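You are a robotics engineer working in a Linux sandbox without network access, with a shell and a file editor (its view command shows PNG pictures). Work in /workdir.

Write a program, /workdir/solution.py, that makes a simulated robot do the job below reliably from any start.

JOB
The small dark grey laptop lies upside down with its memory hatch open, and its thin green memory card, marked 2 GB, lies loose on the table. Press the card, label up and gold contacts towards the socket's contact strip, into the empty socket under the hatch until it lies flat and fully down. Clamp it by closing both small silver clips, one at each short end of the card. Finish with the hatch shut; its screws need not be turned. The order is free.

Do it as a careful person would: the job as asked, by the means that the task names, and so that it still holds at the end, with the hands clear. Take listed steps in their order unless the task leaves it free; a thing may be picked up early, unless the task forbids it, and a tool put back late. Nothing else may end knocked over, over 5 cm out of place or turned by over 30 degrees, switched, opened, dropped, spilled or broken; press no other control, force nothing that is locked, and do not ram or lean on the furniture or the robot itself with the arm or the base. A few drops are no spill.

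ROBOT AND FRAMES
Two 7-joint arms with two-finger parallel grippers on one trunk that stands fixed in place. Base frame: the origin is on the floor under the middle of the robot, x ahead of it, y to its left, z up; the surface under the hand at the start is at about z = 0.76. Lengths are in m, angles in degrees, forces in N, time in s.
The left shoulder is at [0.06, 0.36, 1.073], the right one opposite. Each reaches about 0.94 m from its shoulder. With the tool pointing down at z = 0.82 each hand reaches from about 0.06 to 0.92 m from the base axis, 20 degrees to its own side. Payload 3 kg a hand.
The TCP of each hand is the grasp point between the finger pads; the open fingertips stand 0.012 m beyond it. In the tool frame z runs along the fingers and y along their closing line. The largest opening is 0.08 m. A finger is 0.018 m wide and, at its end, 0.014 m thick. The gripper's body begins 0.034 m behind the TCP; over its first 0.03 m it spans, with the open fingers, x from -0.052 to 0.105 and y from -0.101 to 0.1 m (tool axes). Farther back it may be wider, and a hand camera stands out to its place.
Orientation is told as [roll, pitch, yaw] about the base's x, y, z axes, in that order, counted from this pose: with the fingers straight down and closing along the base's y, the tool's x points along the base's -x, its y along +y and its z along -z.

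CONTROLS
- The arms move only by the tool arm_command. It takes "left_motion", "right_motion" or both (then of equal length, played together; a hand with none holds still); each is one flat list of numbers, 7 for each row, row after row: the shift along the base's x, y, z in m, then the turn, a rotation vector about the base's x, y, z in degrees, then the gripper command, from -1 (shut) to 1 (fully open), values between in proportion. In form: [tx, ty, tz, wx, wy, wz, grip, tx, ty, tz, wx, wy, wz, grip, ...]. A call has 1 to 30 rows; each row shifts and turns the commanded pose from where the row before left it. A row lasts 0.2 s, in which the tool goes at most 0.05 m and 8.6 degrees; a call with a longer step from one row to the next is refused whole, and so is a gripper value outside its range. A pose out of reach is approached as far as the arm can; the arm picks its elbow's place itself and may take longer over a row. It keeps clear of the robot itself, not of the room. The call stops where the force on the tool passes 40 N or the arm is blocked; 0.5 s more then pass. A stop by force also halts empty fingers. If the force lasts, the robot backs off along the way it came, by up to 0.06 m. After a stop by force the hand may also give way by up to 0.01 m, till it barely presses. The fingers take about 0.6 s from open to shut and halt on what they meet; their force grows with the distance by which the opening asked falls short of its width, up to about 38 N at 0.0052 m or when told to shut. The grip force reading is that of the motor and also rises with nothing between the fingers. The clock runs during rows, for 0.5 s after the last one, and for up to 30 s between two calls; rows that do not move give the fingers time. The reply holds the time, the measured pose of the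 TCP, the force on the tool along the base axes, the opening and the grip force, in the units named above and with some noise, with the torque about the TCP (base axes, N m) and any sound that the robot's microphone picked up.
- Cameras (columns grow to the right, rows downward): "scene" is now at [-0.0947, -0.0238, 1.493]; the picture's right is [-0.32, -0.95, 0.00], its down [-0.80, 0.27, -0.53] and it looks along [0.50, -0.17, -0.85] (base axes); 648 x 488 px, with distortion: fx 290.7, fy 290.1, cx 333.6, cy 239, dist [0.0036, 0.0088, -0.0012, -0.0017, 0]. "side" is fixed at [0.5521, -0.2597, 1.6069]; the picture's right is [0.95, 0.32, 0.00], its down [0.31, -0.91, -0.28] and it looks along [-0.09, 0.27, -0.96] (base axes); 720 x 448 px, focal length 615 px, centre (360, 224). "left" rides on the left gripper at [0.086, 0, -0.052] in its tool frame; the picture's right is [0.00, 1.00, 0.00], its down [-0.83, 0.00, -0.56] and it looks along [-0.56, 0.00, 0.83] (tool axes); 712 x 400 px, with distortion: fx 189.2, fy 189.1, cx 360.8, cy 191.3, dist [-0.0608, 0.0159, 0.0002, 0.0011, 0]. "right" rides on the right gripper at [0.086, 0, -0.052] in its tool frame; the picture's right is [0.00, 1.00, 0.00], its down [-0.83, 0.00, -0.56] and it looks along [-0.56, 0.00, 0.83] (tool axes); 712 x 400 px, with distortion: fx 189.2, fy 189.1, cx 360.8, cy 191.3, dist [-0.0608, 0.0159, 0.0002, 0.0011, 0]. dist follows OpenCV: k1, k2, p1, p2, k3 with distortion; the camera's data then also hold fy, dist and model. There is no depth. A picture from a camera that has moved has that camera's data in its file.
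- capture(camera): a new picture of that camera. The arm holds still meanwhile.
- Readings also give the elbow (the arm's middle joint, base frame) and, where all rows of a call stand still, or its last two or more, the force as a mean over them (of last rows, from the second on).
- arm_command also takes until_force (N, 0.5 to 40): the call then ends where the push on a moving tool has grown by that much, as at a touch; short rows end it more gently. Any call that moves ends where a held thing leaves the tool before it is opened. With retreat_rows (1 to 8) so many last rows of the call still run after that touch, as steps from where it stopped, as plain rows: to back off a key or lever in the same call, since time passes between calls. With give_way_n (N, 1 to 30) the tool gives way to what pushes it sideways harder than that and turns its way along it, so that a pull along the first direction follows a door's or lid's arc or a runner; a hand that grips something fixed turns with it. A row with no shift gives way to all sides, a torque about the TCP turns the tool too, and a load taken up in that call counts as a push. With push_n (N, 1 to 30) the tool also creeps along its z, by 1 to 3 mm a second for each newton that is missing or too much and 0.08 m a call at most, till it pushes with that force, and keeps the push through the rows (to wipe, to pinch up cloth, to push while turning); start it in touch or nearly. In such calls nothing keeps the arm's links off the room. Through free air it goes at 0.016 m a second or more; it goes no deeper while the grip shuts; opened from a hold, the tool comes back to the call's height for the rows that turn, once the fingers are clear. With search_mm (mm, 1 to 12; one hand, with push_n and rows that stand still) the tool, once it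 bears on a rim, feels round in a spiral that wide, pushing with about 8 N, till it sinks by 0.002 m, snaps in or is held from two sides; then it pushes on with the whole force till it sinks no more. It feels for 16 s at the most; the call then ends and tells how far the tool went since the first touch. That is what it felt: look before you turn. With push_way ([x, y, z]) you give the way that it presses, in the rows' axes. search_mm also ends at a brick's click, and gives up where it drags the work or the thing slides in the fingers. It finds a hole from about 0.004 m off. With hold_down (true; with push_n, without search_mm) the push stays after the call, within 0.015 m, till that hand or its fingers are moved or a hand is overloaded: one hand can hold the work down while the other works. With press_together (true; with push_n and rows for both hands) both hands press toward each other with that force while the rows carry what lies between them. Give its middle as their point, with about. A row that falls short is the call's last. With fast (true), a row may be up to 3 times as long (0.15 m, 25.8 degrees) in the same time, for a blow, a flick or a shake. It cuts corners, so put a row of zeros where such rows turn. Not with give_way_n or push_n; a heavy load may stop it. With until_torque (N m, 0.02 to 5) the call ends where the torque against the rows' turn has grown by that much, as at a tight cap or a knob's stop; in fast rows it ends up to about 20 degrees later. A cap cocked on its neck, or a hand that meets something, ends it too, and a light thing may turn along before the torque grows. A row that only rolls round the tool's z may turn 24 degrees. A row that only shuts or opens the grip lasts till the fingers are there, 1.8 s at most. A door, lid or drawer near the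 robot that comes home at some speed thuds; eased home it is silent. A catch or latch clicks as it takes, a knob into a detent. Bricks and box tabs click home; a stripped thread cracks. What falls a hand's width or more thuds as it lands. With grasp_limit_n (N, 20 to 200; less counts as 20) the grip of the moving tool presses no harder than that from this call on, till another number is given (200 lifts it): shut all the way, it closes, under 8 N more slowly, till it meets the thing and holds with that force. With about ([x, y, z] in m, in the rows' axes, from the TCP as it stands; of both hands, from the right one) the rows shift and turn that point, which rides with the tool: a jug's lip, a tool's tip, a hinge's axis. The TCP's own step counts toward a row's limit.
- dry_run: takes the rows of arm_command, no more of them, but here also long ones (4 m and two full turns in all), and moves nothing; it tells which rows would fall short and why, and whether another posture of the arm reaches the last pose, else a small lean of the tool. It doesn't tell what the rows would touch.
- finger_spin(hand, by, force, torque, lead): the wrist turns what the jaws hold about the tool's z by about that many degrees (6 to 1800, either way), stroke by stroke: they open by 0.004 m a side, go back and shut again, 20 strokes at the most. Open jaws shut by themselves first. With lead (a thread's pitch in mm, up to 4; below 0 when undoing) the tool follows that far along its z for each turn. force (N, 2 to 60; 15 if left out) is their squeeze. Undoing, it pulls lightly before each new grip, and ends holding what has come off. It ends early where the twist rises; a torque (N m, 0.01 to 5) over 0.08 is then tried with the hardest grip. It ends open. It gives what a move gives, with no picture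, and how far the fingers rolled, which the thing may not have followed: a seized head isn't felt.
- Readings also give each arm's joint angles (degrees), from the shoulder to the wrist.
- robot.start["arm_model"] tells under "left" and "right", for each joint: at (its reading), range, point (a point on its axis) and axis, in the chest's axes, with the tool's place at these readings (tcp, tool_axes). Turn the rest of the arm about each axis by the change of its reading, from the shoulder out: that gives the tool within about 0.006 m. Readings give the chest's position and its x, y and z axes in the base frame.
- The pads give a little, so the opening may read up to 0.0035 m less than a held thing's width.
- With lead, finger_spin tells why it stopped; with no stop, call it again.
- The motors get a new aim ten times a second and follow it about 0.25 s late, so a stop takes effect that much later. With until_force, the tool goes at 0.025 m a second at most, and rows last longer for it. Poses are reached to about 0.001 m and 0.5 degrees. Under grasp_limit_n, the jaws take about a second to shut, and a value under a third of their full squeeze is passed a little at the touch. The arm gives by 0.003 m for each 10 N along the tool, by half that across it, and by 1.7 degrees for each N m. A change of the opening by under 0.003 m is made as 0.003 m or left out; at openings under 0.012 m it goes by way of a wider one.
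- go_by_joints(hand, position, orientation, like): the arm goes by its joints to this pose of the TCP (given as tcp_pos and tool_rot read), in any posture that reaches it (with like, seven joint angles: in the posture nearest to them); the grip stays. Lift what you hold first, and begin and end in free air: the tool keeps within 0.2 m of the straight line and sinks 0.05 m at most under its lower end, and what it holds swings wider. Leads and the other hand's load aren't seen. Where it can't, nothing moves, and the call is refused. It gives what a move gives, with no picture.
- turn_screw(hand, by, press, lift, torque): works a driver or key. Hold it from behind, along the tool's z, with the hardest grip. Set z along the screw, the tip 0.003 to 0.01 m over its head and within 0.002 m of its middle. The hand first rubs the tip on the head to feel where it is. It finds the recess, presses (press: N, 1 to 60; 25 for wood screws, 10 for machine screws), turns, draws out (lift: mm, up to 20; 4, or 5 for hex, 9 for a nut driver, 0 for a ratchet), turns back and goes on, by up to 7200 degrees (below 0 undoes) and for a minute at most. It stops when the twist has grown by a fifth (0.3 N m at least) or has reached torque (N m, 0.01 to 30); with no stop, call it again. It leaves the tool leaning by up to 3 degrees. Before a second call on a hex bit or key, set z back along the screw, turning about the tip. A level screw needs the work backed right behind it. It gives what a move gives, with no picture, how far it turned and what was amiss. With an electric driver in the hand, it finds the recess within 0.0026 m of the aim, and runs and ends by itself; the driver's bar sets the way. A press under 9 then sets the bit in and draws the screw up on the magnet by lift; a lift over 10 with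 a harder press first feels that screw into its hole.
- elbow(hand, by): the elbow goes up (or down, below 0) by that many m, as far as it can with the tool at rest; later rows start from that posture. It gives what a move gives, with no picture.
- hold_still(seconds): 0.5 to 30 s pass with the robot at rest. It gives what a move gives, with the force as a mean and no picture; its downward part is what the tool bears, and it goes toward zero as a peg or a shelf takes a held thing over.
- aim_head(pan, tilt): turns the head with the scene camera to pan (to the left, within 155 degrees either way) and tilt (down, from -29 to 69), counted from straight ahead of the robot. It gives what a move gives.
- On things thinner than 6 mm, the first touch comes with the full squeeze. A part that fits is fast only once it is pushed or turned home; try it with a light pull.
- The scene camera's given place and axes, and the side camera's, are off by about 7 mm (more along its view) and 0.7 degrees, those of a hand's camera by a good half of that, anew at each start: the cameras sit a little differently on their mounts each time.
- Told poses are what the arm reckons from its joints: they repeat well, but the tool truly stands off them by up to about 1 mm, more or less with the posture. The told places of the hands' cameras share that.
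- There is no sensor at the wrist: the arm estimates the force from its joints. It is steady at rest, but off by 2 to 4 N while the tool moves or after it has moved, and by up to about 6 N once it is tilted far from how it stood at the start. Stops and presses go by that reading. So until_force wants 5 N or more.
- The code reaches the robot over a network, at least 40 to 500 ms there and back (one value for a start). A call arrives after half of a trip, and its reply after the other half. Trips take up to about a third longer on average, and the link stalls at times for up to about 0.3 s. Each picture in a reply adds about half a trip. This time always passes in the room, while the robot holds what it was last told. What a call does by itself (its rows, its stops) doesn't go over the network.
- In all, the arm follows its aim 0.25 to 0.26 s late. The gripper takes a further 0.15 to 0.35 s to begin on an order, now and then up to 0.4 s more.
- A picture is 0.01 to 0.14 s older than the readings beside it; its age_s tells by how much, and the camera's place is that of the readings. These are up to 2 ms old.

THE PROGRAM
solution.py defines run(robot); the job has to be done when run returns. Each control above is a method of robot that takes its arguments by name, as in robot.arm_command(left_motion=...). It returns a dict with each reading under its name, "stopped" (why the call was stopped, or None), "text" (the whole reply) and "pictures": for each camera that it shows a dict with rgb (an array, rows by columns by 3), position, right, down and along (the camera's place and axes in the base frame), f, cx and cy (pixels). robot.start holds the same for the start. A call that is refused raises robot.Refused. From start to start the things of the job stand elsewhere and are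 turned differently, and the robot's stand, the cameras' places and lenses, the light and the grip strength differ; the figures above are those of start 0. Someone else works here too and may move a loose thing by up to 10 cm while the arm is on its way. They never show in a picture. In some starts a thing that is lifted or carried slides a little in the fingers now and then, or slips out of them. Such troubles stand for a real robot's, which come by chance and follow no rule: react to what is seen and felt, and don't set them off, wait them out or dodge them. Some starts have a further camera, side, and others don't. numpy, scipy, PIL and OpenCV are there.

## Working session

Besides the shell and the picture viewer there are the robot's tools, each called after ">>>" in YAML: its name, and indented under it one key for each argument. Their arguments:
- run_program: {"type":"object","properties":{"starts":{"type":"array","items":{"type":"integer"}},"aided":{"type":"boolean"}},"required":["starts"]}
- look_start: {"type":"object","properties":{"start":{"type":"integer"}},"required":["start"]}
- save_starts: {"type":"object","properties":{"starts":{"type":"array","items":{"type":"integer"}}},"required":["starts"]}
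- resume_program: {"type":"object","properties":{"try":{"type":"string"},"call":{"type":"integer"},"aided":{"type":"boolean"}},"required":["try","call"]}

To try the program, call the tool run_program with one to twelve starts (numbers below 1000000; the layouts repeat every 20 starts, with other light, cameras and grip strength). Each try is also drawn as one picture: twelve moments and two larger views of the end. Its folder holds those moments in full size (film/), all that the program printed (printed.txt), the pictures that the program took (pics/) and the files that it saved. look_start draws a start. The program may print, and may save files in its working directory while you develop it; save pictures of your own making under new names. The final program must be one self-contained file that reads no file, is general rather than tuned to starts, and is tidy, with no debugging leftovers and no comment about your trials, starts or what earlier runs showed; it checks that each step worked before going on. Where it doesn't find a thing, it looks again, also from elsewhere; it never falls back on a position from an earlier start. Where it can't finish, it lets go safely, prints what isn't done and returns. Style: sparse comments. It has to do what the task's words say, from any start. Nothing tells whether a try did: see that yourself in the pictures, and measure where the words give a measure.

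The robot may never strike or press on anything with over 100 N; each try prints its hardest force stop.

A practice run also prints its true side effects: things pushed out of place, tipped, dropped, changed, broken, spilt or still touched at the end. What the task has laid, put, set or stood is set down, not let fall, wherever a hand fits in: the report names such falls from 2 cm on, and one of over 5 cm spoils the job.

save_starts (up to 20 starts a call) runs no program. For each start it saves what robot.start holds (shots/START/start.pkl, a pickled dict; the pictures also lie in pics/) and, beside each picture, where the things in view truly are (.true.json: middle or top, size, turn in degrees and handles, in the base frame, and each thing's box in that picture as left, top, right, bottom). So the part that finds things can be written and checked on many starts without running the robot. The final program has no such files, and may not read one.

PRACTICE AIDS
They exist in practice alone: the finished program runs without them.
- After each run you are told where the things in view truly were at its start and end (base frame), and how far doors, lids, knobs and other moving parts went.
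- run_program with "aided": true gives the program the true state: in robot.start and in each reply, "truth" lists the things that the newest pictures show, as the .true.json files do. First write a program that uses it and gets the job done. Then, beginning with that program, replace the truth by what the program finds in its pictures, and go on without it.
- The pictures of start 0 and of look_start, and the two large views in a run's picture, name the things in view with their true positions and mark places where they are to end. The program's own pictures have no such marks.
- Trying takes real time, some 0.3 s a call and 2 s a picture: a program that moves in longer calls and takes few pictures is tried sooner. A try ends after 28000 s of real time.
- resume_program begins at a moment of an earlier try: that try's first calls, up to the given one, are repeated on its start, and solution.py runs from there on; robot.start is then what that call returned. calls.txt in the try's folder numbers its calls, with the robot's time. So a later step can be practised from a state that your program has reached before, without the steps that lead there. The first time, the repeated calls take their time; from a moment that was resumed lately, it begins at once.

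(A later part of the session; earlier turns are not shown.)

View /workdir/dev/m_scene.png

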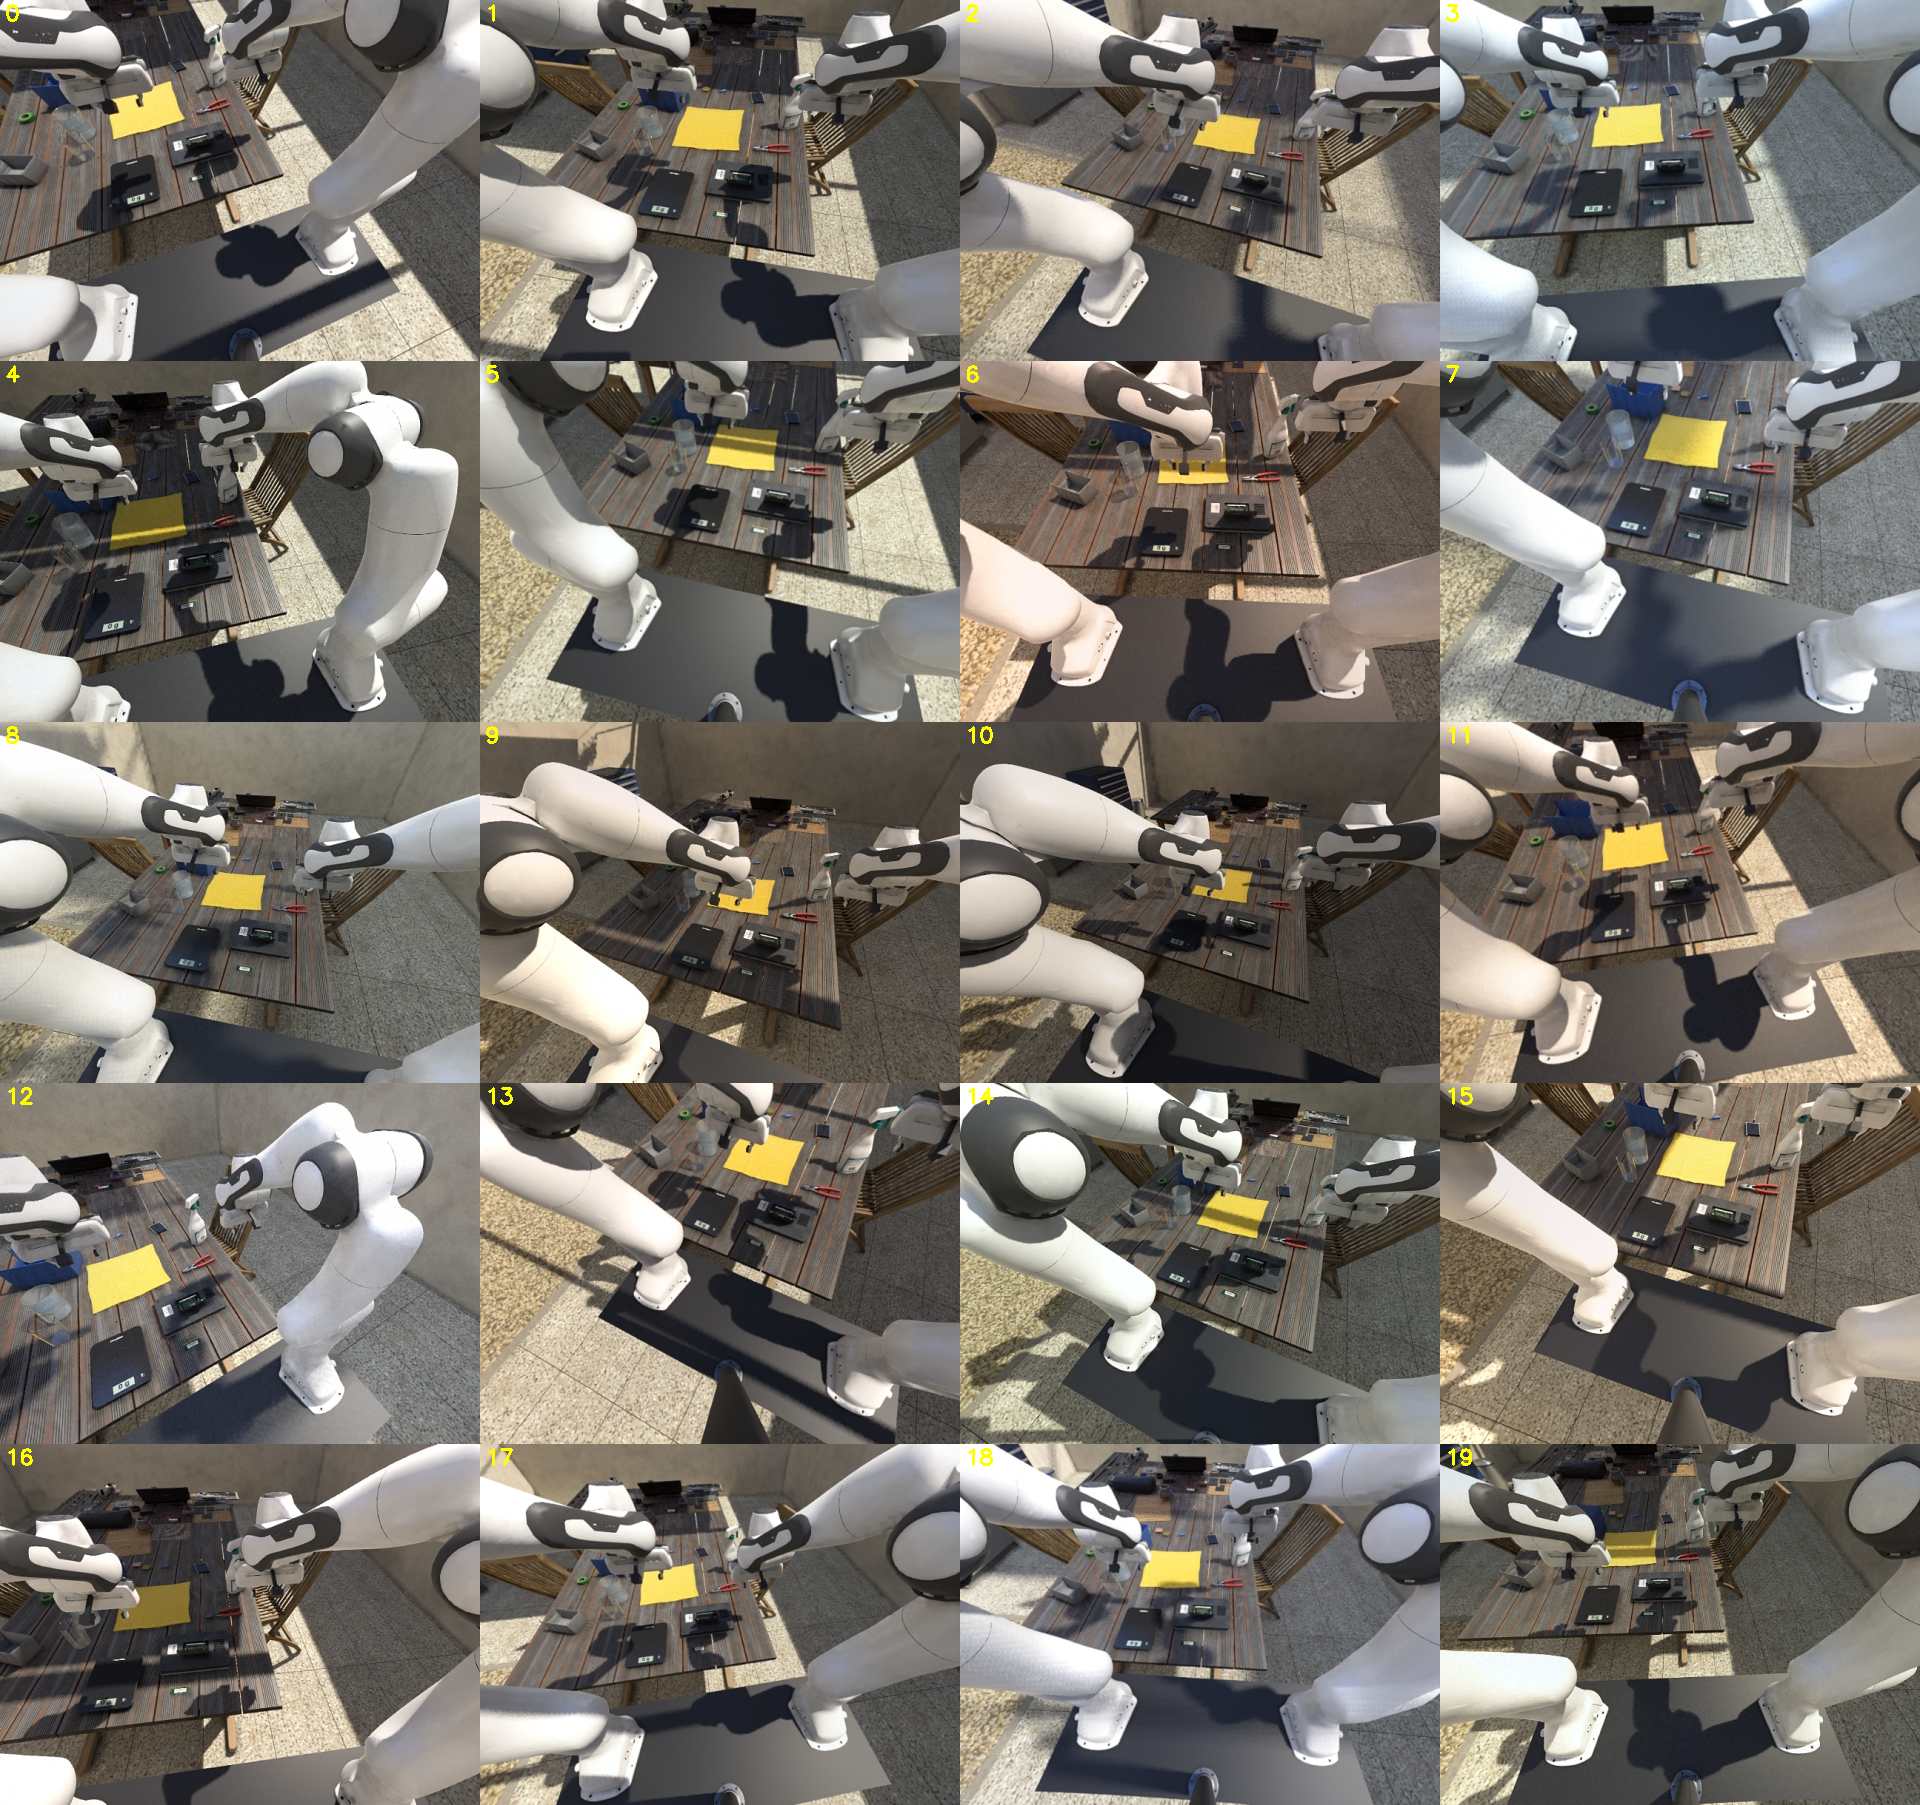

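View /workdir/dev/m_right.png

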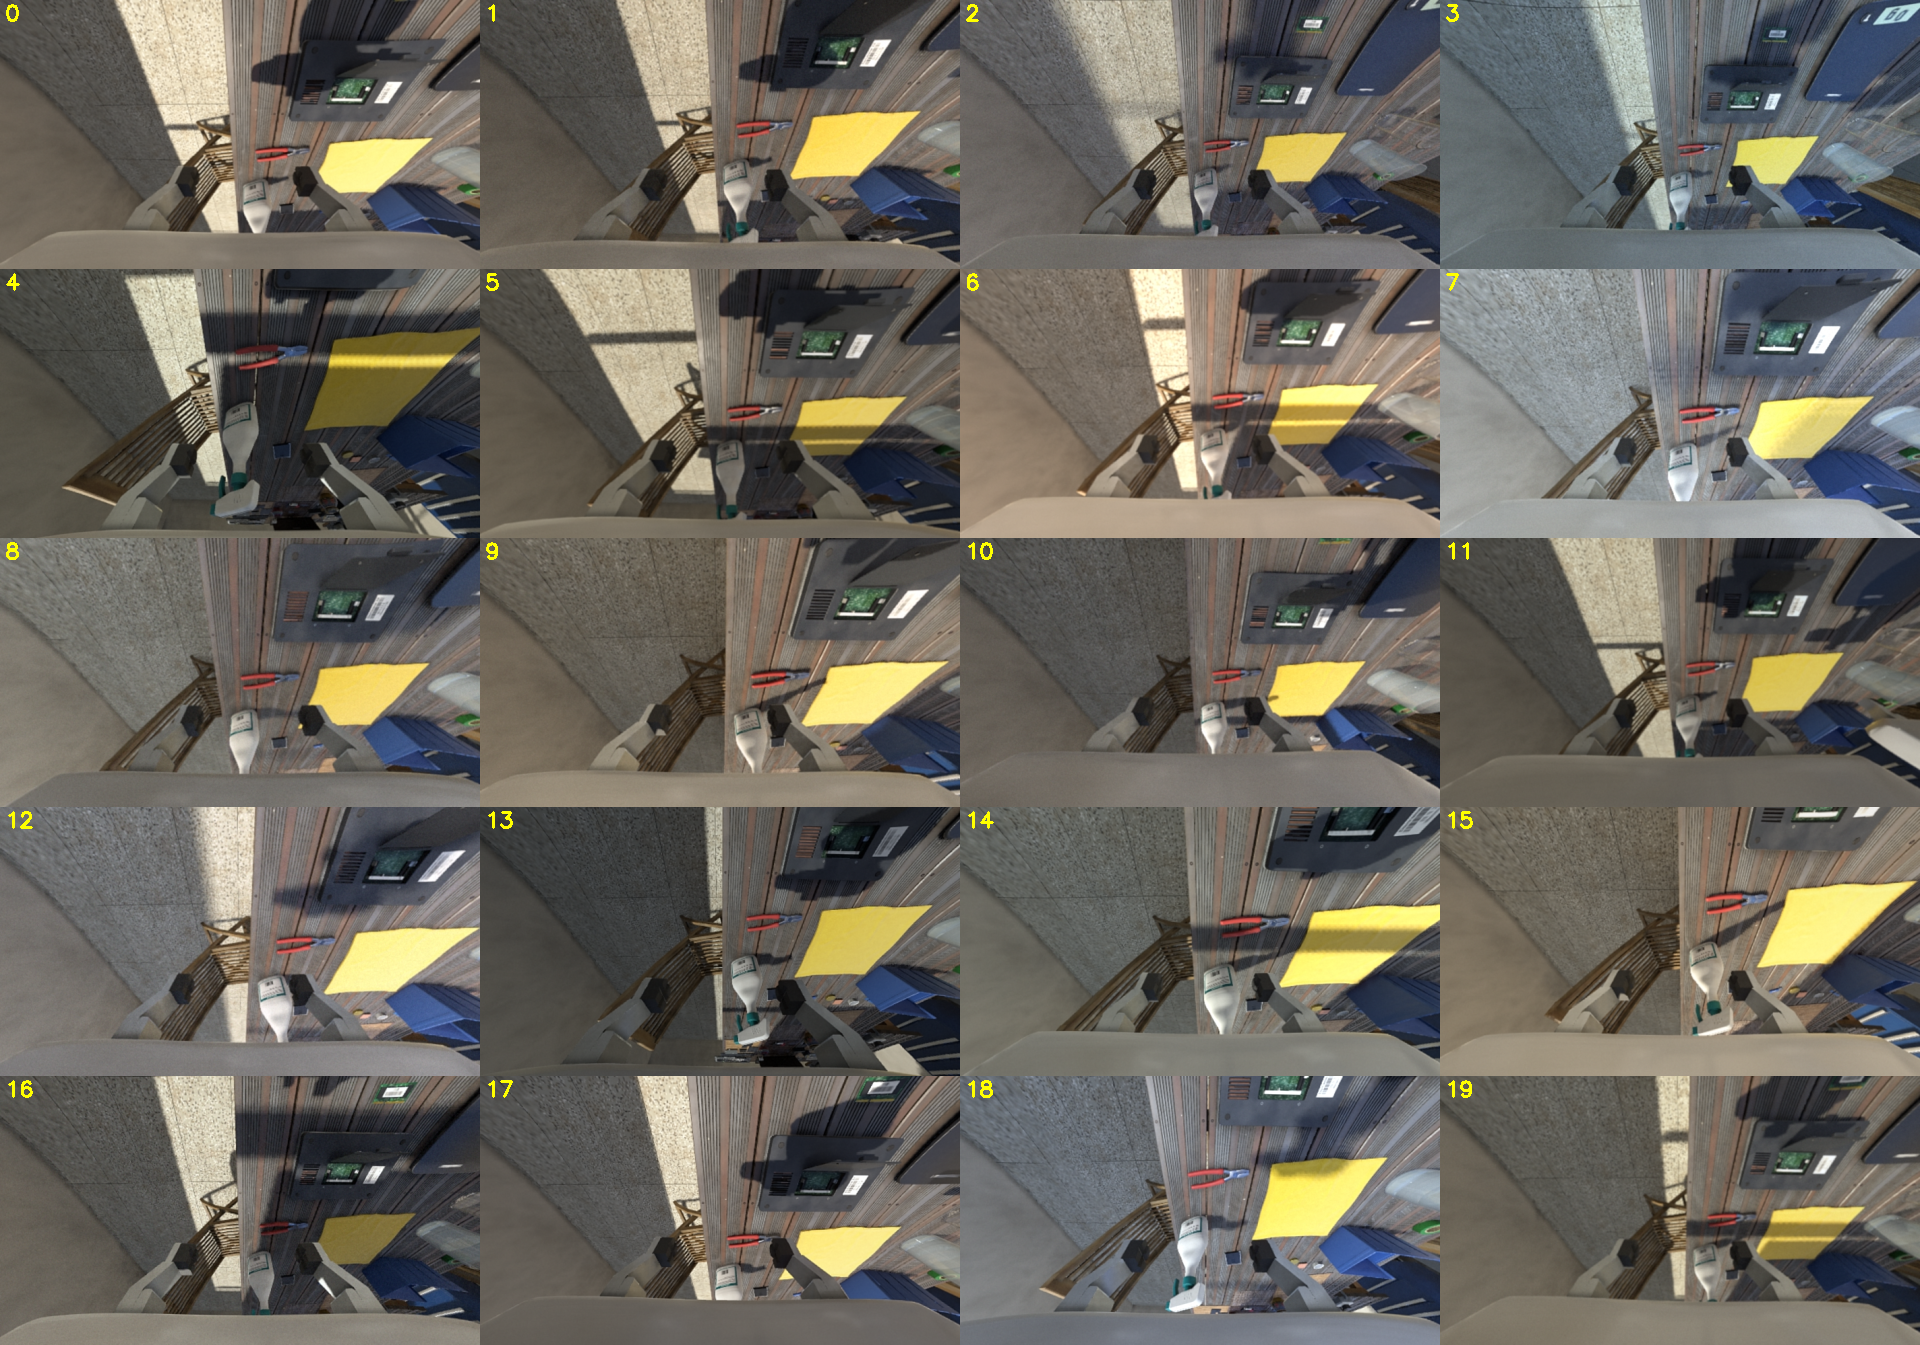

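```bash
cd /workdir; cat > dev/camt.py <<'E'
import pickle,numpy as np
from scipy.spatial.transform import Rotation as R
D=np.diag([-1.,1,-1])
for i in range(20):
    s=pickle.load(open(f'shots/{i}/start.pkl','rb'))
    for h in ['right']:
        Rt=R.from_euler('xyz',s[h+'_tool_rot'],degrees=True).as_matrix()@D
        p=s['pictures'][h]
        print(i,h,np.round(Rt.T@(p['position']-s[h+'_tcp_pos']),4),np.round(Rt.T@p['right'],3),np.round(Rt.T@p['along'],3),p['f'],p['cx'],p['cy'],p['dist'])
E
python3 dev/camt.py
cat > dev/lib0.py <<'E'
import numpy as np, cv2, pickle
from scipy.spatial.transform import Rotation as Rot
DOWN=np.diag([-1.,1,-1])
def rz(a): return Rot.from_euler('z',a,degrees=True).as_matrix()
def ry(a): return Rot.from_euler('y',a,degrees=True).as_matrix()
def rx(a): return Rot.from_euler('x',a,degrees=True).as_matrix()
class Arm:
    def __init__(s,robot,hand):
        s.r=robot; s.h=hand; s.last=robot.start; s.grip=1.0
        s.read(robot.start)
    def read(s,o):
        s.last=o
        s.p=np.array(o[s.h+'_tcp_pos'],float)
        s.R=Rot.from_euler('xyz',o[s.h+'_tool_rot'],degrees=True).as_matrix()@DOWN
        s.F=np.array(o[s.h+'_contact_force']); s.w=o[s.h+'_grip_width']
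    def rows(s,rows,**k):
        o=s.r.arm_command(**{s.h+'_motion':[float(v) for r in rows for v in r]},**k)
        s.read(o); return o
    def go(s,p,R=None,step=0.04,turn=7.5,grip=None,rv=None,tail=0,**k):
        if grip is not None: s.grip=grip
        d=np.array(p)-s.p
        if rv is None: rv=np.zeros(3) if R is None else Rot.from_matrix(R@s.R.T).as_rotvec(degrees=True)
        rv=np.array(rv,float)
        n=int(max(1,np.ceil(np.linalg.norm(d)/step),np.ceil(np.linalg.norm(rv)/turn)))
        rows=[[*(d/n),*(rv/n),s.grip]]*n+[[0]*6+[s.grip]]*tail
        for i in range(0,len(rows),30):
            o=s.rows(rows[i:i+30],**k)
            if o['stopped']: break
        return o
    def say(s,t=''):
        o=s.last
        print(t,'t',o['time'],'p',s.p,'rot',o[s.h+'_tool_rot'],'F',s.F,'T',o[s.h+'_wrist_torque'],'w',s.w,'g',o[s.h+'_grasp_force'],'stop',o['stopped'])
def truth(o,name):
    for t in o.get('truth',[]):
        if t['name']==name: return t
E
cat > dev/e1.py <<'E'
def run(robot):
    print(robot.start.keys()); print(robot.start['truth'])
    L=np.array(truth(robot.start,'small laptop')['centre']); L[2]=0
    C=L+[-0.16,0.05,0]
    a=Arm(robot,'right'); l=Arm(robot,'left')
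    o=l.go([0.45,0.42,1.1]); print(o['text']); print(o.keys(), o['pictures'].keys())
    log=[]
    def snap(n):
        o=robot.capture(camera='right'); a.say(n); log.append((n,o))
    a.go(C+[0,0,0.95]); snap('card hi')
    a.go(C+[0.0,0,0.87]); snap('card mid')
    a.go(C+[-0.005,0,0.80]); snap('card low')
    a.go(C+[0,0,0.97])
    a.go(L+[0,0,0.97]); snap('lap0')
    a.go(L+[0,0,0.97],rv=[0,0,90]); snap('lap90')
    a.go(L+[0,0,0.97],rv=[0,0,90]); snap('lap180'); print(a.last['text'])
    a.go(L+[0,0,0.90],rz(180)@DOWN); snap('lap180 .90')
    a.go(L+[0.01,0,0.85]); snap('lap180 .85')
    a.go(L+[0.015,0,0.815]); snap('lap180 .815')
    a.go(L+[0.0,0.0,0.91])
    a.go(L+[-0.04,0.0,0.91],ry(-30)@rz(180)@DOWN); snap('tilt')
    print(a.last['truth'])
    pickle.dump(log,open('log.pkl','wb'))
E
cat dev/lib0.py dev/e1.py > solution.py
```

```text
0 right [ 0.0872  0.     -0.0517] [0.001 1.    0.001] [-0.563 -0.     0.827] 189.2 360.8 191.3 [-0.0608  0.0159  0.0002  0.0011  0.    ]
1 right [ 0.0868 -0.0001 -0.0514] [-0.002  1.    -0.001] [-0.562 -0.001  0.827] 189.2 360.8 191.3 [-0.0608  0.0159  0.0002  0.0011  0.    ]
2 right [ 0.0869  0.0001 -0.0517] [0.002 1.    0.   ] [-0.562  0.001  0.828] 189.2 360.8 191.3 [-0.0608  0.0159  0.0002  0.0011  0.    ]
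3 right [ 0.0869 -0.0001 -0.0517] [ 0.001  1.    -0.002] [-0.562  0.002  0.827] 189.2 360.8 191.3 [-0.0608  0.0159  0.0002  0.0011  0.    ]
4 right [ 0.0869 -0.0003 -0.0514] [-0.002  1.    -0.001] [-0.563  0.     0.827] 189.2 360.8 191.3 [-0.0608  0.0159  0.0002  0.0011  0.    ]
5 right [ 0.087  -0.0001 -0.0515] [0.001 1.    0.   ] [-0.563  0.001  0.827] 189.2 360.8 191.3 [-0.0608  0.0159  0.0002  0.0011  0.    ]
6 right [ 0.0868 -0.0003 -0.0518] [-0.001  1.     0.001] [-0.561 -0.001  0.828] 189.2 360.8 191.3 [-0.0608  0.0159  0.0002  0.0011  0.    ]
7 right [ 0.0871 -0.0002 -0.0515] [ 0.001  1.    -0.001] [-0.562  0.001  0.827] 189.2 360.8 191.3 [-0.0608  0.0159  0.0002  0.0011  0.    ]
8 right [ 0.0867  0.0003 -0.0518] [-0.001  1.    -0.   ] [-0.562 -0.     0.827] 189.2 360.8 191.3 [-0.0608  0.0159  0.0002  0.0011  0.    ]
9 right [ 0.087  -0.0001 -0.0514] [0.002 1.    0.001] [-0.562  0.     0.827] 189.2 360.8 191.3 [-0.0608  0.0159  0.0002  0.0011  0.    ]
10 right [ 0.087  -0.0002 -0.0518] [ 0.001  1.    -0.   ] [-0.561  0.001  0.828] 189.2 360.8 191.3 [-0.0608  0.0159  0.0002  0.0011  0.    ]
11 right [ 0.0871  0.     -0.0516] [ 0.001  1.    -0.002] [-0.562  0.002  0.827] 189.2 360.8 191.3 [-0.0608  0.0159  0.0002  0.0011  0.    ]
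12 right [ 0.0871 -0.     -0.0516] [-0.     1.     0.002] [-0.563 -0.001  0.827] 189.2 360.8 191.3 [-0.0608  0.0159  0.0002  0.0011  0.    ]
13 right [ 0.0868  0.0001 -0.0515] [ 0.002  1.    -0.002] [-0.562  0.002  0.827] 189.2 360.8 191.3 [-0.0608  0.0159  0.0002  0.0011  0.    ]
14 right [ 0.0868 -0.     -0.0515] [-0.001  1.     0.001] [-0.562 -0.001  0.827] 189.2 360.8 191.3 [-0.0608  0.0159  0.0002  0.0011  0.    ]
15 right [ 0.0869  0.0001 -0.0516] [0.    1.    0.001] [-0.564 -0.     0.826] 189.2 360.8 191.3 [-0.0608  0.0159  0.0002  0.0011  0.    ]
16 right [ 0.0869  0.0001 -0.0513] [-0.001  1.     0.   ] [-0.561 -0.001  0.827] 189.2 360.8 191.3 [-0.0608  0.0159  0.0002  0.0011  0.    ]
17 right [ 0.0869 -0.0002 -0.0513] [0. 1. 0.] [-0.562 -0.     0.827] 189.2 360.8 191.3 [-0.0608  0.0159  0.0002  0.0011  0.    ]
18 right [ 0.087   0.0001 -0.0513] [0.001 1.    0.001] [-0.561  0.     0.828] 189.2 360.8 191.3 [-0.0608  0.0159  0.0002  0.0011  0.    ]
19 right [ 0.0871  0.0003 -0.0519] [-0.001  1.     0.   ] [-0.561 -0.001  0.828] 189.2 360.8 191.3 [-0.0608  0.0159  0.0002  0.0011  0.    ]
```

>>> run_program:
  starts: [7]
  aided: true

```text
start 7: the program ran to its end; ended at 24 s after 23 calls; force stops 0; side effects: none; picture: runs/002_start7/film.png
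truly, at the start (base frame, m): small laptop middle [0.47, 0.05, 0.773], turned 90.0 degrees; right memory clip middle [0.472, 0.09, 0.782], turned to 65.0 degrees (shut 0.0, open 65.0); memory hatch middle [0.425, 0.05, 0.825], turned to 118.2 degrees (shut 0.0, open 120.0); pliers middle [0.697, -0.067, 0.768], turned 100.0 degrees; drinking glass middle [0.58, 0.51, 0.815], turned 90.0 degrees; kitchen scale middle [0.37, 0.33, 0.769], turned -90.0 degrees; spray bottle middle [0.88, -0.15, 0.895], turned 120.0 degrees; water beaker middle [0.71, 0.52, 0.825], turned 90.0 degrees; memory module middle [0.31, 0.1, 0.762], turned 90.0 degrees; microfibre cloth middle [0.799, 0.251, 0.763], its own corners [[0.976, 0.094, 0.763], [0.955, 0.417, 0.764], [0.632, 0.402, 0.763], [0.653, 0.08, 0.765]], 100% lying open; kitchen scale tare button middle [0.284, 0.275, 0.779], slid to -0.0 (shut 0.0, open 0.002)
truly, at the end (base frame, m): small laptop middle [0.47, 0.05, 0.773], turned 90.0 degrees; memory hatch middle [0.425, 0.05, 0.825], turned to 118.2 degrees (shut 0.0, open 120.0); memory module middle [0.31, 0.1, 0.762], turned 90.0 degrees; kitchen scale tare button middle [0.284, 0.275, 0.779], slid to -0.0 (shut 0.0, open 0.002); kitchen scale middle [0.37, 0.33, 0.769], turned -90.0 degrees; drinking glass middle [0.58, 0.51, 0.815], turned 90.0 degrees; pliers middle [0.697, -0.067, 0.768], turned 100.0 degrees; water beaker middle [0.71, 0.52, 0.825], turned 90.0 degrees; microfibre cloth middle [0.799, 0.251, 0.763], its own corners [[0.976, 0.094, 0.763], [0.955, 0.417, 0.764], [0.632, 0.402, 0.763], [0.653, 0.08, 0.765]], 100% lying open
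truly, parts that move: right memory clip turns from 0 (shut) to 65 (open) degrees: 65 at the start, 65 to 65 on the way, 65 at the end; memory hatch turns from 0 (shut) to 120 (open) degrees: 118.2 at the start, 118.2 to 118.2 on the way, 118.2 at the end; kitchen scale tare button slides from 0 (shut) to 2 (open) mm: -0 at the start, -0 to -0 on the way, -0 at the end; right hatch screw turns from 0 (shut) to 1440 (open) degrees: -0 at the start, -0 to -0 on the way, -0 at the end; left hatch screw turns from 0 (shut) to 1440 (open) degrees: -0 at the start, -0 to -0 on the way, -0 at the end; left memory clip turns from 0 (shut) to 65 (open) degrees: 65 at the start, 65 to 65 on the way, 65 at the end
, [0.0, 0.0, 1.0]]
head pan, tilt: [13.8, 60.8]
lap180 .90 t 18.0 p [0.47   0.0499 0.9001] rot [0.0, 0.1, 179.7] F [-3.  -1.  -0.8] T [0.14, -0.18, 0.05] w 0.08 g 0.1 stop None
lap180 .85 t 19.3 p [0.4799 0.0511 0.85  ] rot [0.0, 0.1, 179.8] F [-0.4 -2.1  1.2] T [0.14, 0.01, -0.09] w 0.08 g 0.0 stop None
lap180 .815 t 20.3 p [0.4848 0.0491 0.815 ] rot [0.0, 0.1, 179.7] F [-1.1  0.6  0. ] T [-0.14, 0.0, -0.09] w 0.08 g 0.1 stop None
tilt t 23.2 p [0.4301 0.0511 0.9104] rot [0.1, 30.0, 179.8] F [ 0.4 -0.9  0.5] T [0.1, 0.29, 0.11] w 0.08 g 0.1 stop None
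[{'name': 'small laptop', 'centre': [0.47, 0.05, 0.773], 'size': [0.256, 0.178, 0.026], 'yaw': 90.0, 'tilt': 0, 'foot_top_z': [0.76, 0.786]}, {'name': 'left memory clip', 'centre': [0.472, 0.011, 0.782], 'moves': 'turns', 'axis': [1.0, 0.0, 0.0], 'pivot': [0.472, 0.014, 0.78], 'now': 65.0, 'shut_open': [0.0, 65.0]}, {'name': 'right memory clip', 'centre': [0.472, 0.09, 0.782], 'moves': 'turns', 'axis': [-1.0, 0.0, 0.0], 'pivot': [0.472, 0.087, 0.78], 'now': 65.0, 'shut_open': [0.0, 65.0]}, {'name': 'memory hatch', 'centre': [0.425, 0.05, 0.825], 'handles': [[0.402, 0.05, 0.857]], 'moves': 'turns', 'axis': [0.0, -1.0, 0.0], 'pivot': [0.445, 0.05, 0.787], 'now': 118.2, 'shut_open': [0.0, 120.0]}, {'name': 'memory module', 'centre': [0.31, 0.1, 0.762], 'size': [0.068, 0.03, 0.004], 'yaw': 90.0, 'tilt': 0, 'foot_top_z': [0.76, 0.764]}, {'name': 'kitchen scale tare button', 'centre': [0.284, 0.275, 0.779], 'handles': [[0.284, 0.275, 0.781]], 'moves': 'slides', 'axis': [0.0, 0.0, -1.0], 'now': -0.0, 'shut_open': [0.0, 0.002]}, {'name': 'kitchen scale', 'centre': [0.37, 0.33, 0.769], 'size': [0.17, 0.22, 0.018], 'yaw': -90.0, 'tilt': 0, 'foot_top_z': [0.76, 0.778]}, {'name': 'drinking glass', 'centre': [0.58, 0.51, 0.815], 'size': [0.072, 0.07, 0.11], 'yaw': 90.0, 'tilt': 0, 'foot_top_z': [0.76, 0.87]}, {'name': 'pliers', 'centre': [0.697, -0.067, 0.768], 'size': [0.173, 0.04, 0.016], 'yaw': 100.0, 'tilt': 1, 'foot_top_z': [0.758, 0.777], 'handles': [[0.697, -0.109, 0.767]]}, {'name': 'water beaker', 'centre': [0.71, 0.52, 0.825], 'size': [0.094, 0.092, 0.13], 'yaw': 90.0, 'tilt': 0, 'foot_top_z': [0.76, 0.89]}, {'name': 'microfibre cloth', 'centre': [0.799, 0.251, 0.763], 'corners': [[0.632, 0.402, 0.763], [0.653, 0.08, 0.765], [0.976, 0.094, 0.763], [0.955, 0.417, 0.764]], 'top_z':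 0.766, 'own_corners': [[0.976, 0.094, 0.763], [0.955, 0.417, 0.764], [0.632, 0.402, 0.763], [0.653, 0.08, 0.765]], 'lies_open': 1.0}]
```

```bash
cd /workdir; ls -R runs | head -80; cat runs/002_start7/printed.txt | cut -c1-400 | head -70; cat runs/002_start7/calls.txt | cut -c1-200
```

```text
runs:
002_start7

runs/002_start7:
calls.txt
film
film.png
log.pkl
pics
printed.txt
solution.py

runs/002_start7/film:
00_0s.png
01_0s.png
02_5s.png
03_5s.png
04_5s.png
05_13s.png
06_13s.png
07_19s.png
08_19s.png
09_19s.png
10_24s.png
11_24s.png

runs/002_start7/pics:
000_left.json
000_left.png
000_right.json
000_right.png
000_scene.json
000_scene.png
000_side.json
000_side.png
003_right.json
003_right.png
006_right.json
006_right.png
008_right.json
008_right.png
011_right.json
011_right.png
014_right.json
014_right.png
016_right.json
016_right.png
018_right.json
018_right.png
021_right.json
021_right.png
023_right.json
023_right.png
026_right.json
026_right.png
dict_keys(['stopped', 'text', 'time', 'left_tcp_pos', 'left_tool_rot', 'left_contact_force', 'left_wrist_torque', 'left_grip_width', 'left_grasp_force', 'left_joint angles', 'left_elbow', 'right_tcp_pos', 'right_tool_rot', 'right_contact_force', 'right_wrist_torque', 'right_grip_width', 'right_grasp_force', 'right_joint angles', 'right_elbow', 'chest position', 'chest axes', 'head pan, tilt', 'tru
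[{'name': 'small laptop', 'centre': [0.47, 0.05, 0.773], 'size': [0.256, 0.178, 0.026], 'yaw': 90.0, 'tilt': 0, 'foot_top_z': [0.76, 0.786]}, {'name': 'right memory clip', 'centre': [0.472, 0.09, 0.782], 'moves': 'turns', 'axis': [-1.0, 0.0, 0.0], 'pivot': [0.472, 0.087, 0.78], 'now': 65.0, 'shut_open': [0.0, 65.0]}, {'name': 'memory hatch', 'centre': [0.425, 0.05, 0.825], 'handles': [[0.402, 0.05
time: 1.6
left_tcp_pos: [0.4499, 0.4203, 1.1]
left_tool_rot: [-0.1, 0.0, 0.1]
left_contact_force: [1.0, -0.7, 0.8]
left_wrist_torque: [-0.16, 0.13, 0.2]
left_grip_width: 0.08
left_grasp_force: 0.1
left_joint angles: [-3.1, -28.4, -5.0, 142.7, -2.5, 65.7, -6.4]
left_elbow: [-0.0191, 0.3629, 1.3901]
right_tcp_pos: [0.5308, -0.1476, 0.998]
right_tool_rot: [0.0, 0.0, 0.2]
right_contact_force: [-0.2, -2.0, -0.1]
right_wrist_torque: [0.17, 0.02, -0.01]
right_grip_width: 0.08
right_grasp_force: 0.1
right_joint angles: [19.5, -0.1, 4.7, 130.2, 0.0, 49.9, 24.1]
right_elbow: [0.134, -0.326, 1.389]
left joints allow a turn about the tool's z of: [260.0, -180.0]
chest position: [-0.0002, -0.0001, 1.0731]
chest axes: [[1.0, 0.0002, 0.0001], [-0.0002, 1.0, -0.0001], [-0.0001, 0.0001, 1.0]]
head pan, tilt: [13.8, 60.8]
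dict_keys(['stopped', 'text', 'time', 'left_tcp_pos', 'left_tool_rot', 'left_contact_force', 'left_wrist_torque', 'left_grip_width', 'left_grasp_force', 'left_joint angles', 'left_elbow', 'right_tcp_pos', 'right_tool_rot', 'right_contact_force', 'right_wrist_torque', 'right_grip_width', 'right_grasp_force', 'right_joint angles', 'right_elbow', "left joints allow a turn about the tool's z of", 'che
card hi t 4.0 p [0.3092 0.0999 0.9505] rot [-0.2, -0.1, 0.1] F [ 0.4 -0.2  0. ] T [0.04, 0.0, -0.02] w 0.08 g 0.1 stop None
card mid t 5.5 p [0.3099 0.0998 0.8695] rot [0.0, 0.0, 0.1] F [-2.8 -1.5  1.5] T [0.09, -0.17, -0.11] w 0.08 g 0.1 stop None
card low t 6.7 p [0.305  0.1004 0.8004] rot [0.0, 0.0, 0.1] F [-1.5 -1.  -0.9] T [0.04, -0.01, -0.05] w 0.08 g 0.0 stop None
lap0 t 10.2 p [0.47   0.0496 0.9695] rot [0.0, 0.2, 0.2] F [-1.  -0.3  0.6] T [0.03, 0.01, -0.04] w 0.08 g 0.0 stop None
lap90 t 13.5 p [0.4695 0.0507 0.9697] rot [0.0, 0.1, 90.2] F [-1.6 -0.7 -0.1] T [0.08, -0.02, -0.08] w 0.08 g 0.1 stop None
lap180 t 16.8 p [0.4698 0.0491 0.97  ] rot [0.0, 0.0, -179.6] F [-0.4  1.  -1.5] T [-0.16, 0.16, 0.1] w 0.08 g 0.0 stop None
time: 16.8
left_tcp_pos: [0.4501, 0.4199, 1.0998]
left_tool_rot: [0.0, 0.1, 0.1]
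left_contact_force: [1.0, -0.8, -0.1]
left_wrist_torque: [-0.18, 0.31, -0.04]
left_grip_width: 0.08
left_grasp_force: 0.1
left_joint angles: [-3.1, -28.4, -5.0, 142.7, -2.6, 65.7, -6.4]
left_elbow: [-0.018, 0.3629, 1.3899]
right_tcp_pos: [0.4698, 0.0491, 0.97]
right_tool_rot: [0.0, 0.0, -179.6]
right_contact_force: [-0.4, 1.0, -1.5]
right_wrist_torque: [-0.16, 0.16, 0.1]
right_grip_width: 0.08
right_grasp_force: 0.0
right_joint angles: [9.4, 14.9, 36.9, 118.5, -11.6, 50.1, -127.5]
right_elbow: [0.1949, -0.2869, 1.3619]
right joints allow a turn about the tool's z of: [250.0, -110.0]
chest position: [-0.0, -0.0002, 1.0731]
chest axes: [[1.0, 0.0, 0.0], [0.0, 1.0, 0.0], [0.0, 0.0, 1.0]]
head pan, tilt: [13.8, 60.8]
lap180 .90 t 18.0 p [0.47   0.0499 0.9001] rot [0.0, 0.1, 179.7] F [-3.  -1.  -0.8] T [0.14, -0.18, 0.05] w 0.08 g 0.1 stop None
lap180 .85 t 19.3 p [0.4799 0.0511 0.85  ] rot [0.0, 0.1, 179.8] F [-0.4 -2.1  1.2] T [0.14, 0.01, -0.09] w 0.08 g 0.0 stop None
lap180 .815 t 20.3 p [0.4848 0.0491 0.815 ] rot [0.0, 0.1, 179.7] F [-1.1  0.6  0. ] T [-0.14, 0.0, -0.09] w 0.08 g 0.1 stop None
tilt t 23.2 p [0.4301 0.0511 0.9104] rot [0.1, 30.0, 179.8] F [ 0.4 -0.9  0.5] T [0.1, 0.29, 0.11] w 0.08 g 0.1 stop None
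[{'name': 'small laptop', 'centre': [0.47, 0.05, 0.773], 'size': [0.256, 0.178, 0.026], 'yaw': 90.0, 'tilt': 0, 'foot_top_z': [0.76, 0.786]}, {'name': 'left memory clip', 'centre': [0.472, 0.011, 0.782], 'moves': 'turns', 'axis': [1.0, 0.0, 0.0], 'pivot': [0.472, 0.014, 0.78], 'now': 65.0, 'shut_open': [0.0, 65.0]}, {'name': 'right memory clip', 'centre': [0.472, 0.09, 0.782], 'moves': 'turns', 'a
1 1.6 s arm_command
2 4.0 s arm_command
3 4.1 s capture
4 5.5 s arm_command
5 5.6 s capture
6 6.7 s arm_command
7 6.9 s capture
8 8.6 s arm_command
9 10.2 s arm_command
10 10.4 s capture
11 13.5 s arm_command
12 13.6 s capture
13 16.8 s arm_command
14 16.9 s capture
15 18.0 s arm_command
16 18.1 s capture
17 19.3 s arm_command
18 19.4 s capture
19 20.3 s arm_command
20 20.5 s capture
21 21.8 s arm_command
22 23.2 s arm_command
23 23.4 s capture
```

View /workdir/runs/002_start7/film.png

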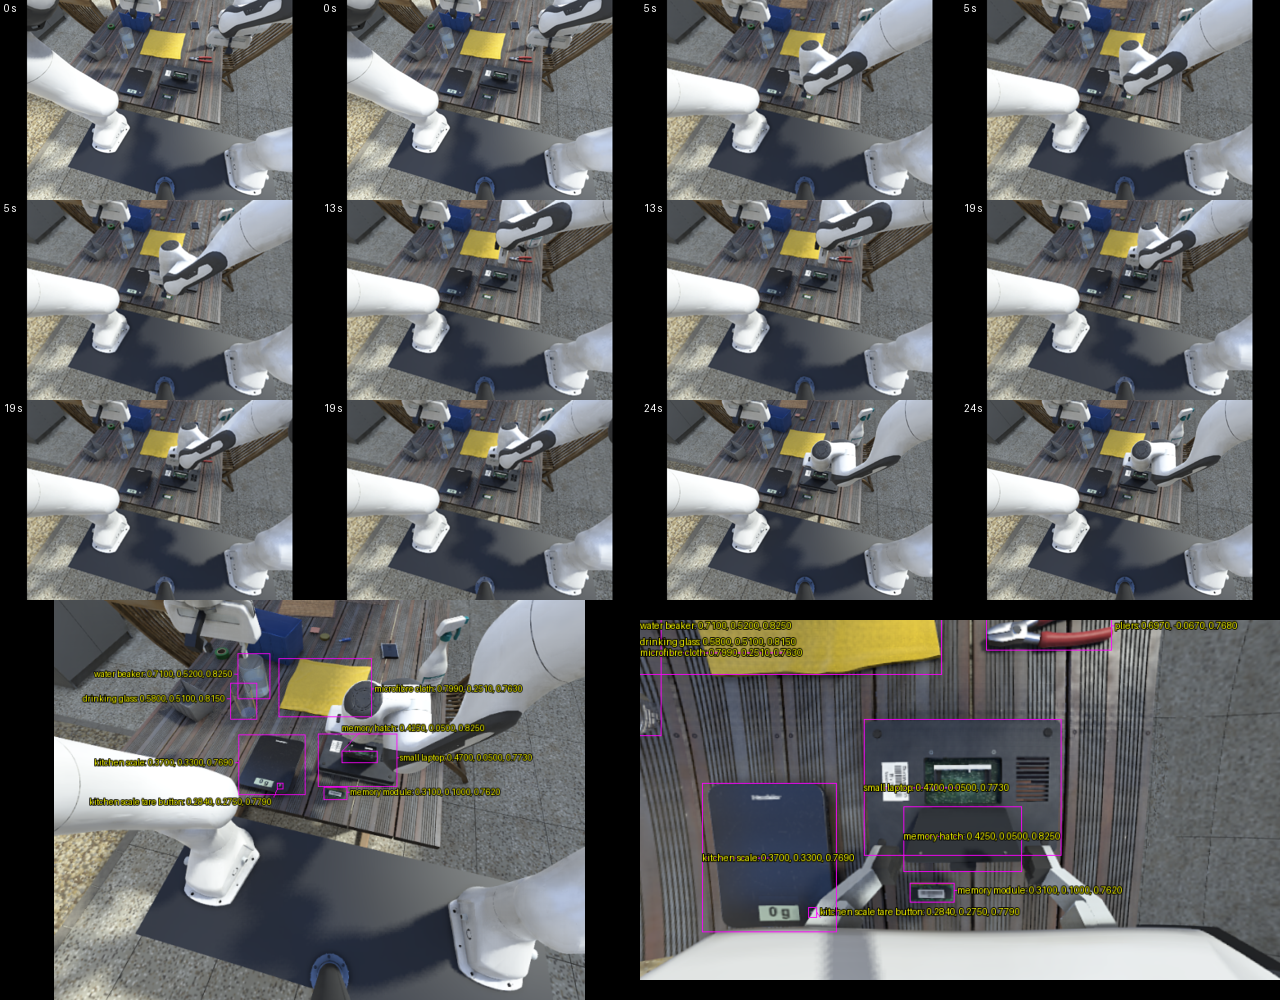

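```bash
cd /workdir; cat > dev/crop.py <<'E'
import sys,cv2,numpy as np
# usage: crop.py out scale x0 y0 x1 y1 cols files...
out=sys.argv[1]; sc=float(sys.argv[2]); x0,y0,x1,y1=map(int,sys.argv[3:7]); cols=int(sys.argv[7])
ims=[]
for f in sys.argv[8:]:
    im=cv2.imread(f)[y0:y1,x0:x1]
    im=(255*(im/255.)**0.75).astype(np.uint8)
    im=cv2.resize(im,None,fx=sc,fy=sc,interpolation=cv2.INTER_CUBIC)
    cv2.putText(im,'/'.join(f.split('/')[-3::2]),(5,18),0,0.55,(0,255,255),1)
    ims.append(im)
while len(ims)%cols: ims.append(ims[0]*0)
cv2.imwrite(out,np.vstack([np.hstack(ims[i:i+cols]) for i in range(0,len(ims),cols)]))
E
P=runs/002_start7/pics; python3 dev/crop.py dev/a.png 2.5 0 0 712 400 1 $P/008_right.png $P/023_right.png;  python3 dev/crop.py dev/b.png 4 220 70 500 290 1 $P/021_right.png $P/023_right.png
```

```text
(no output)
```

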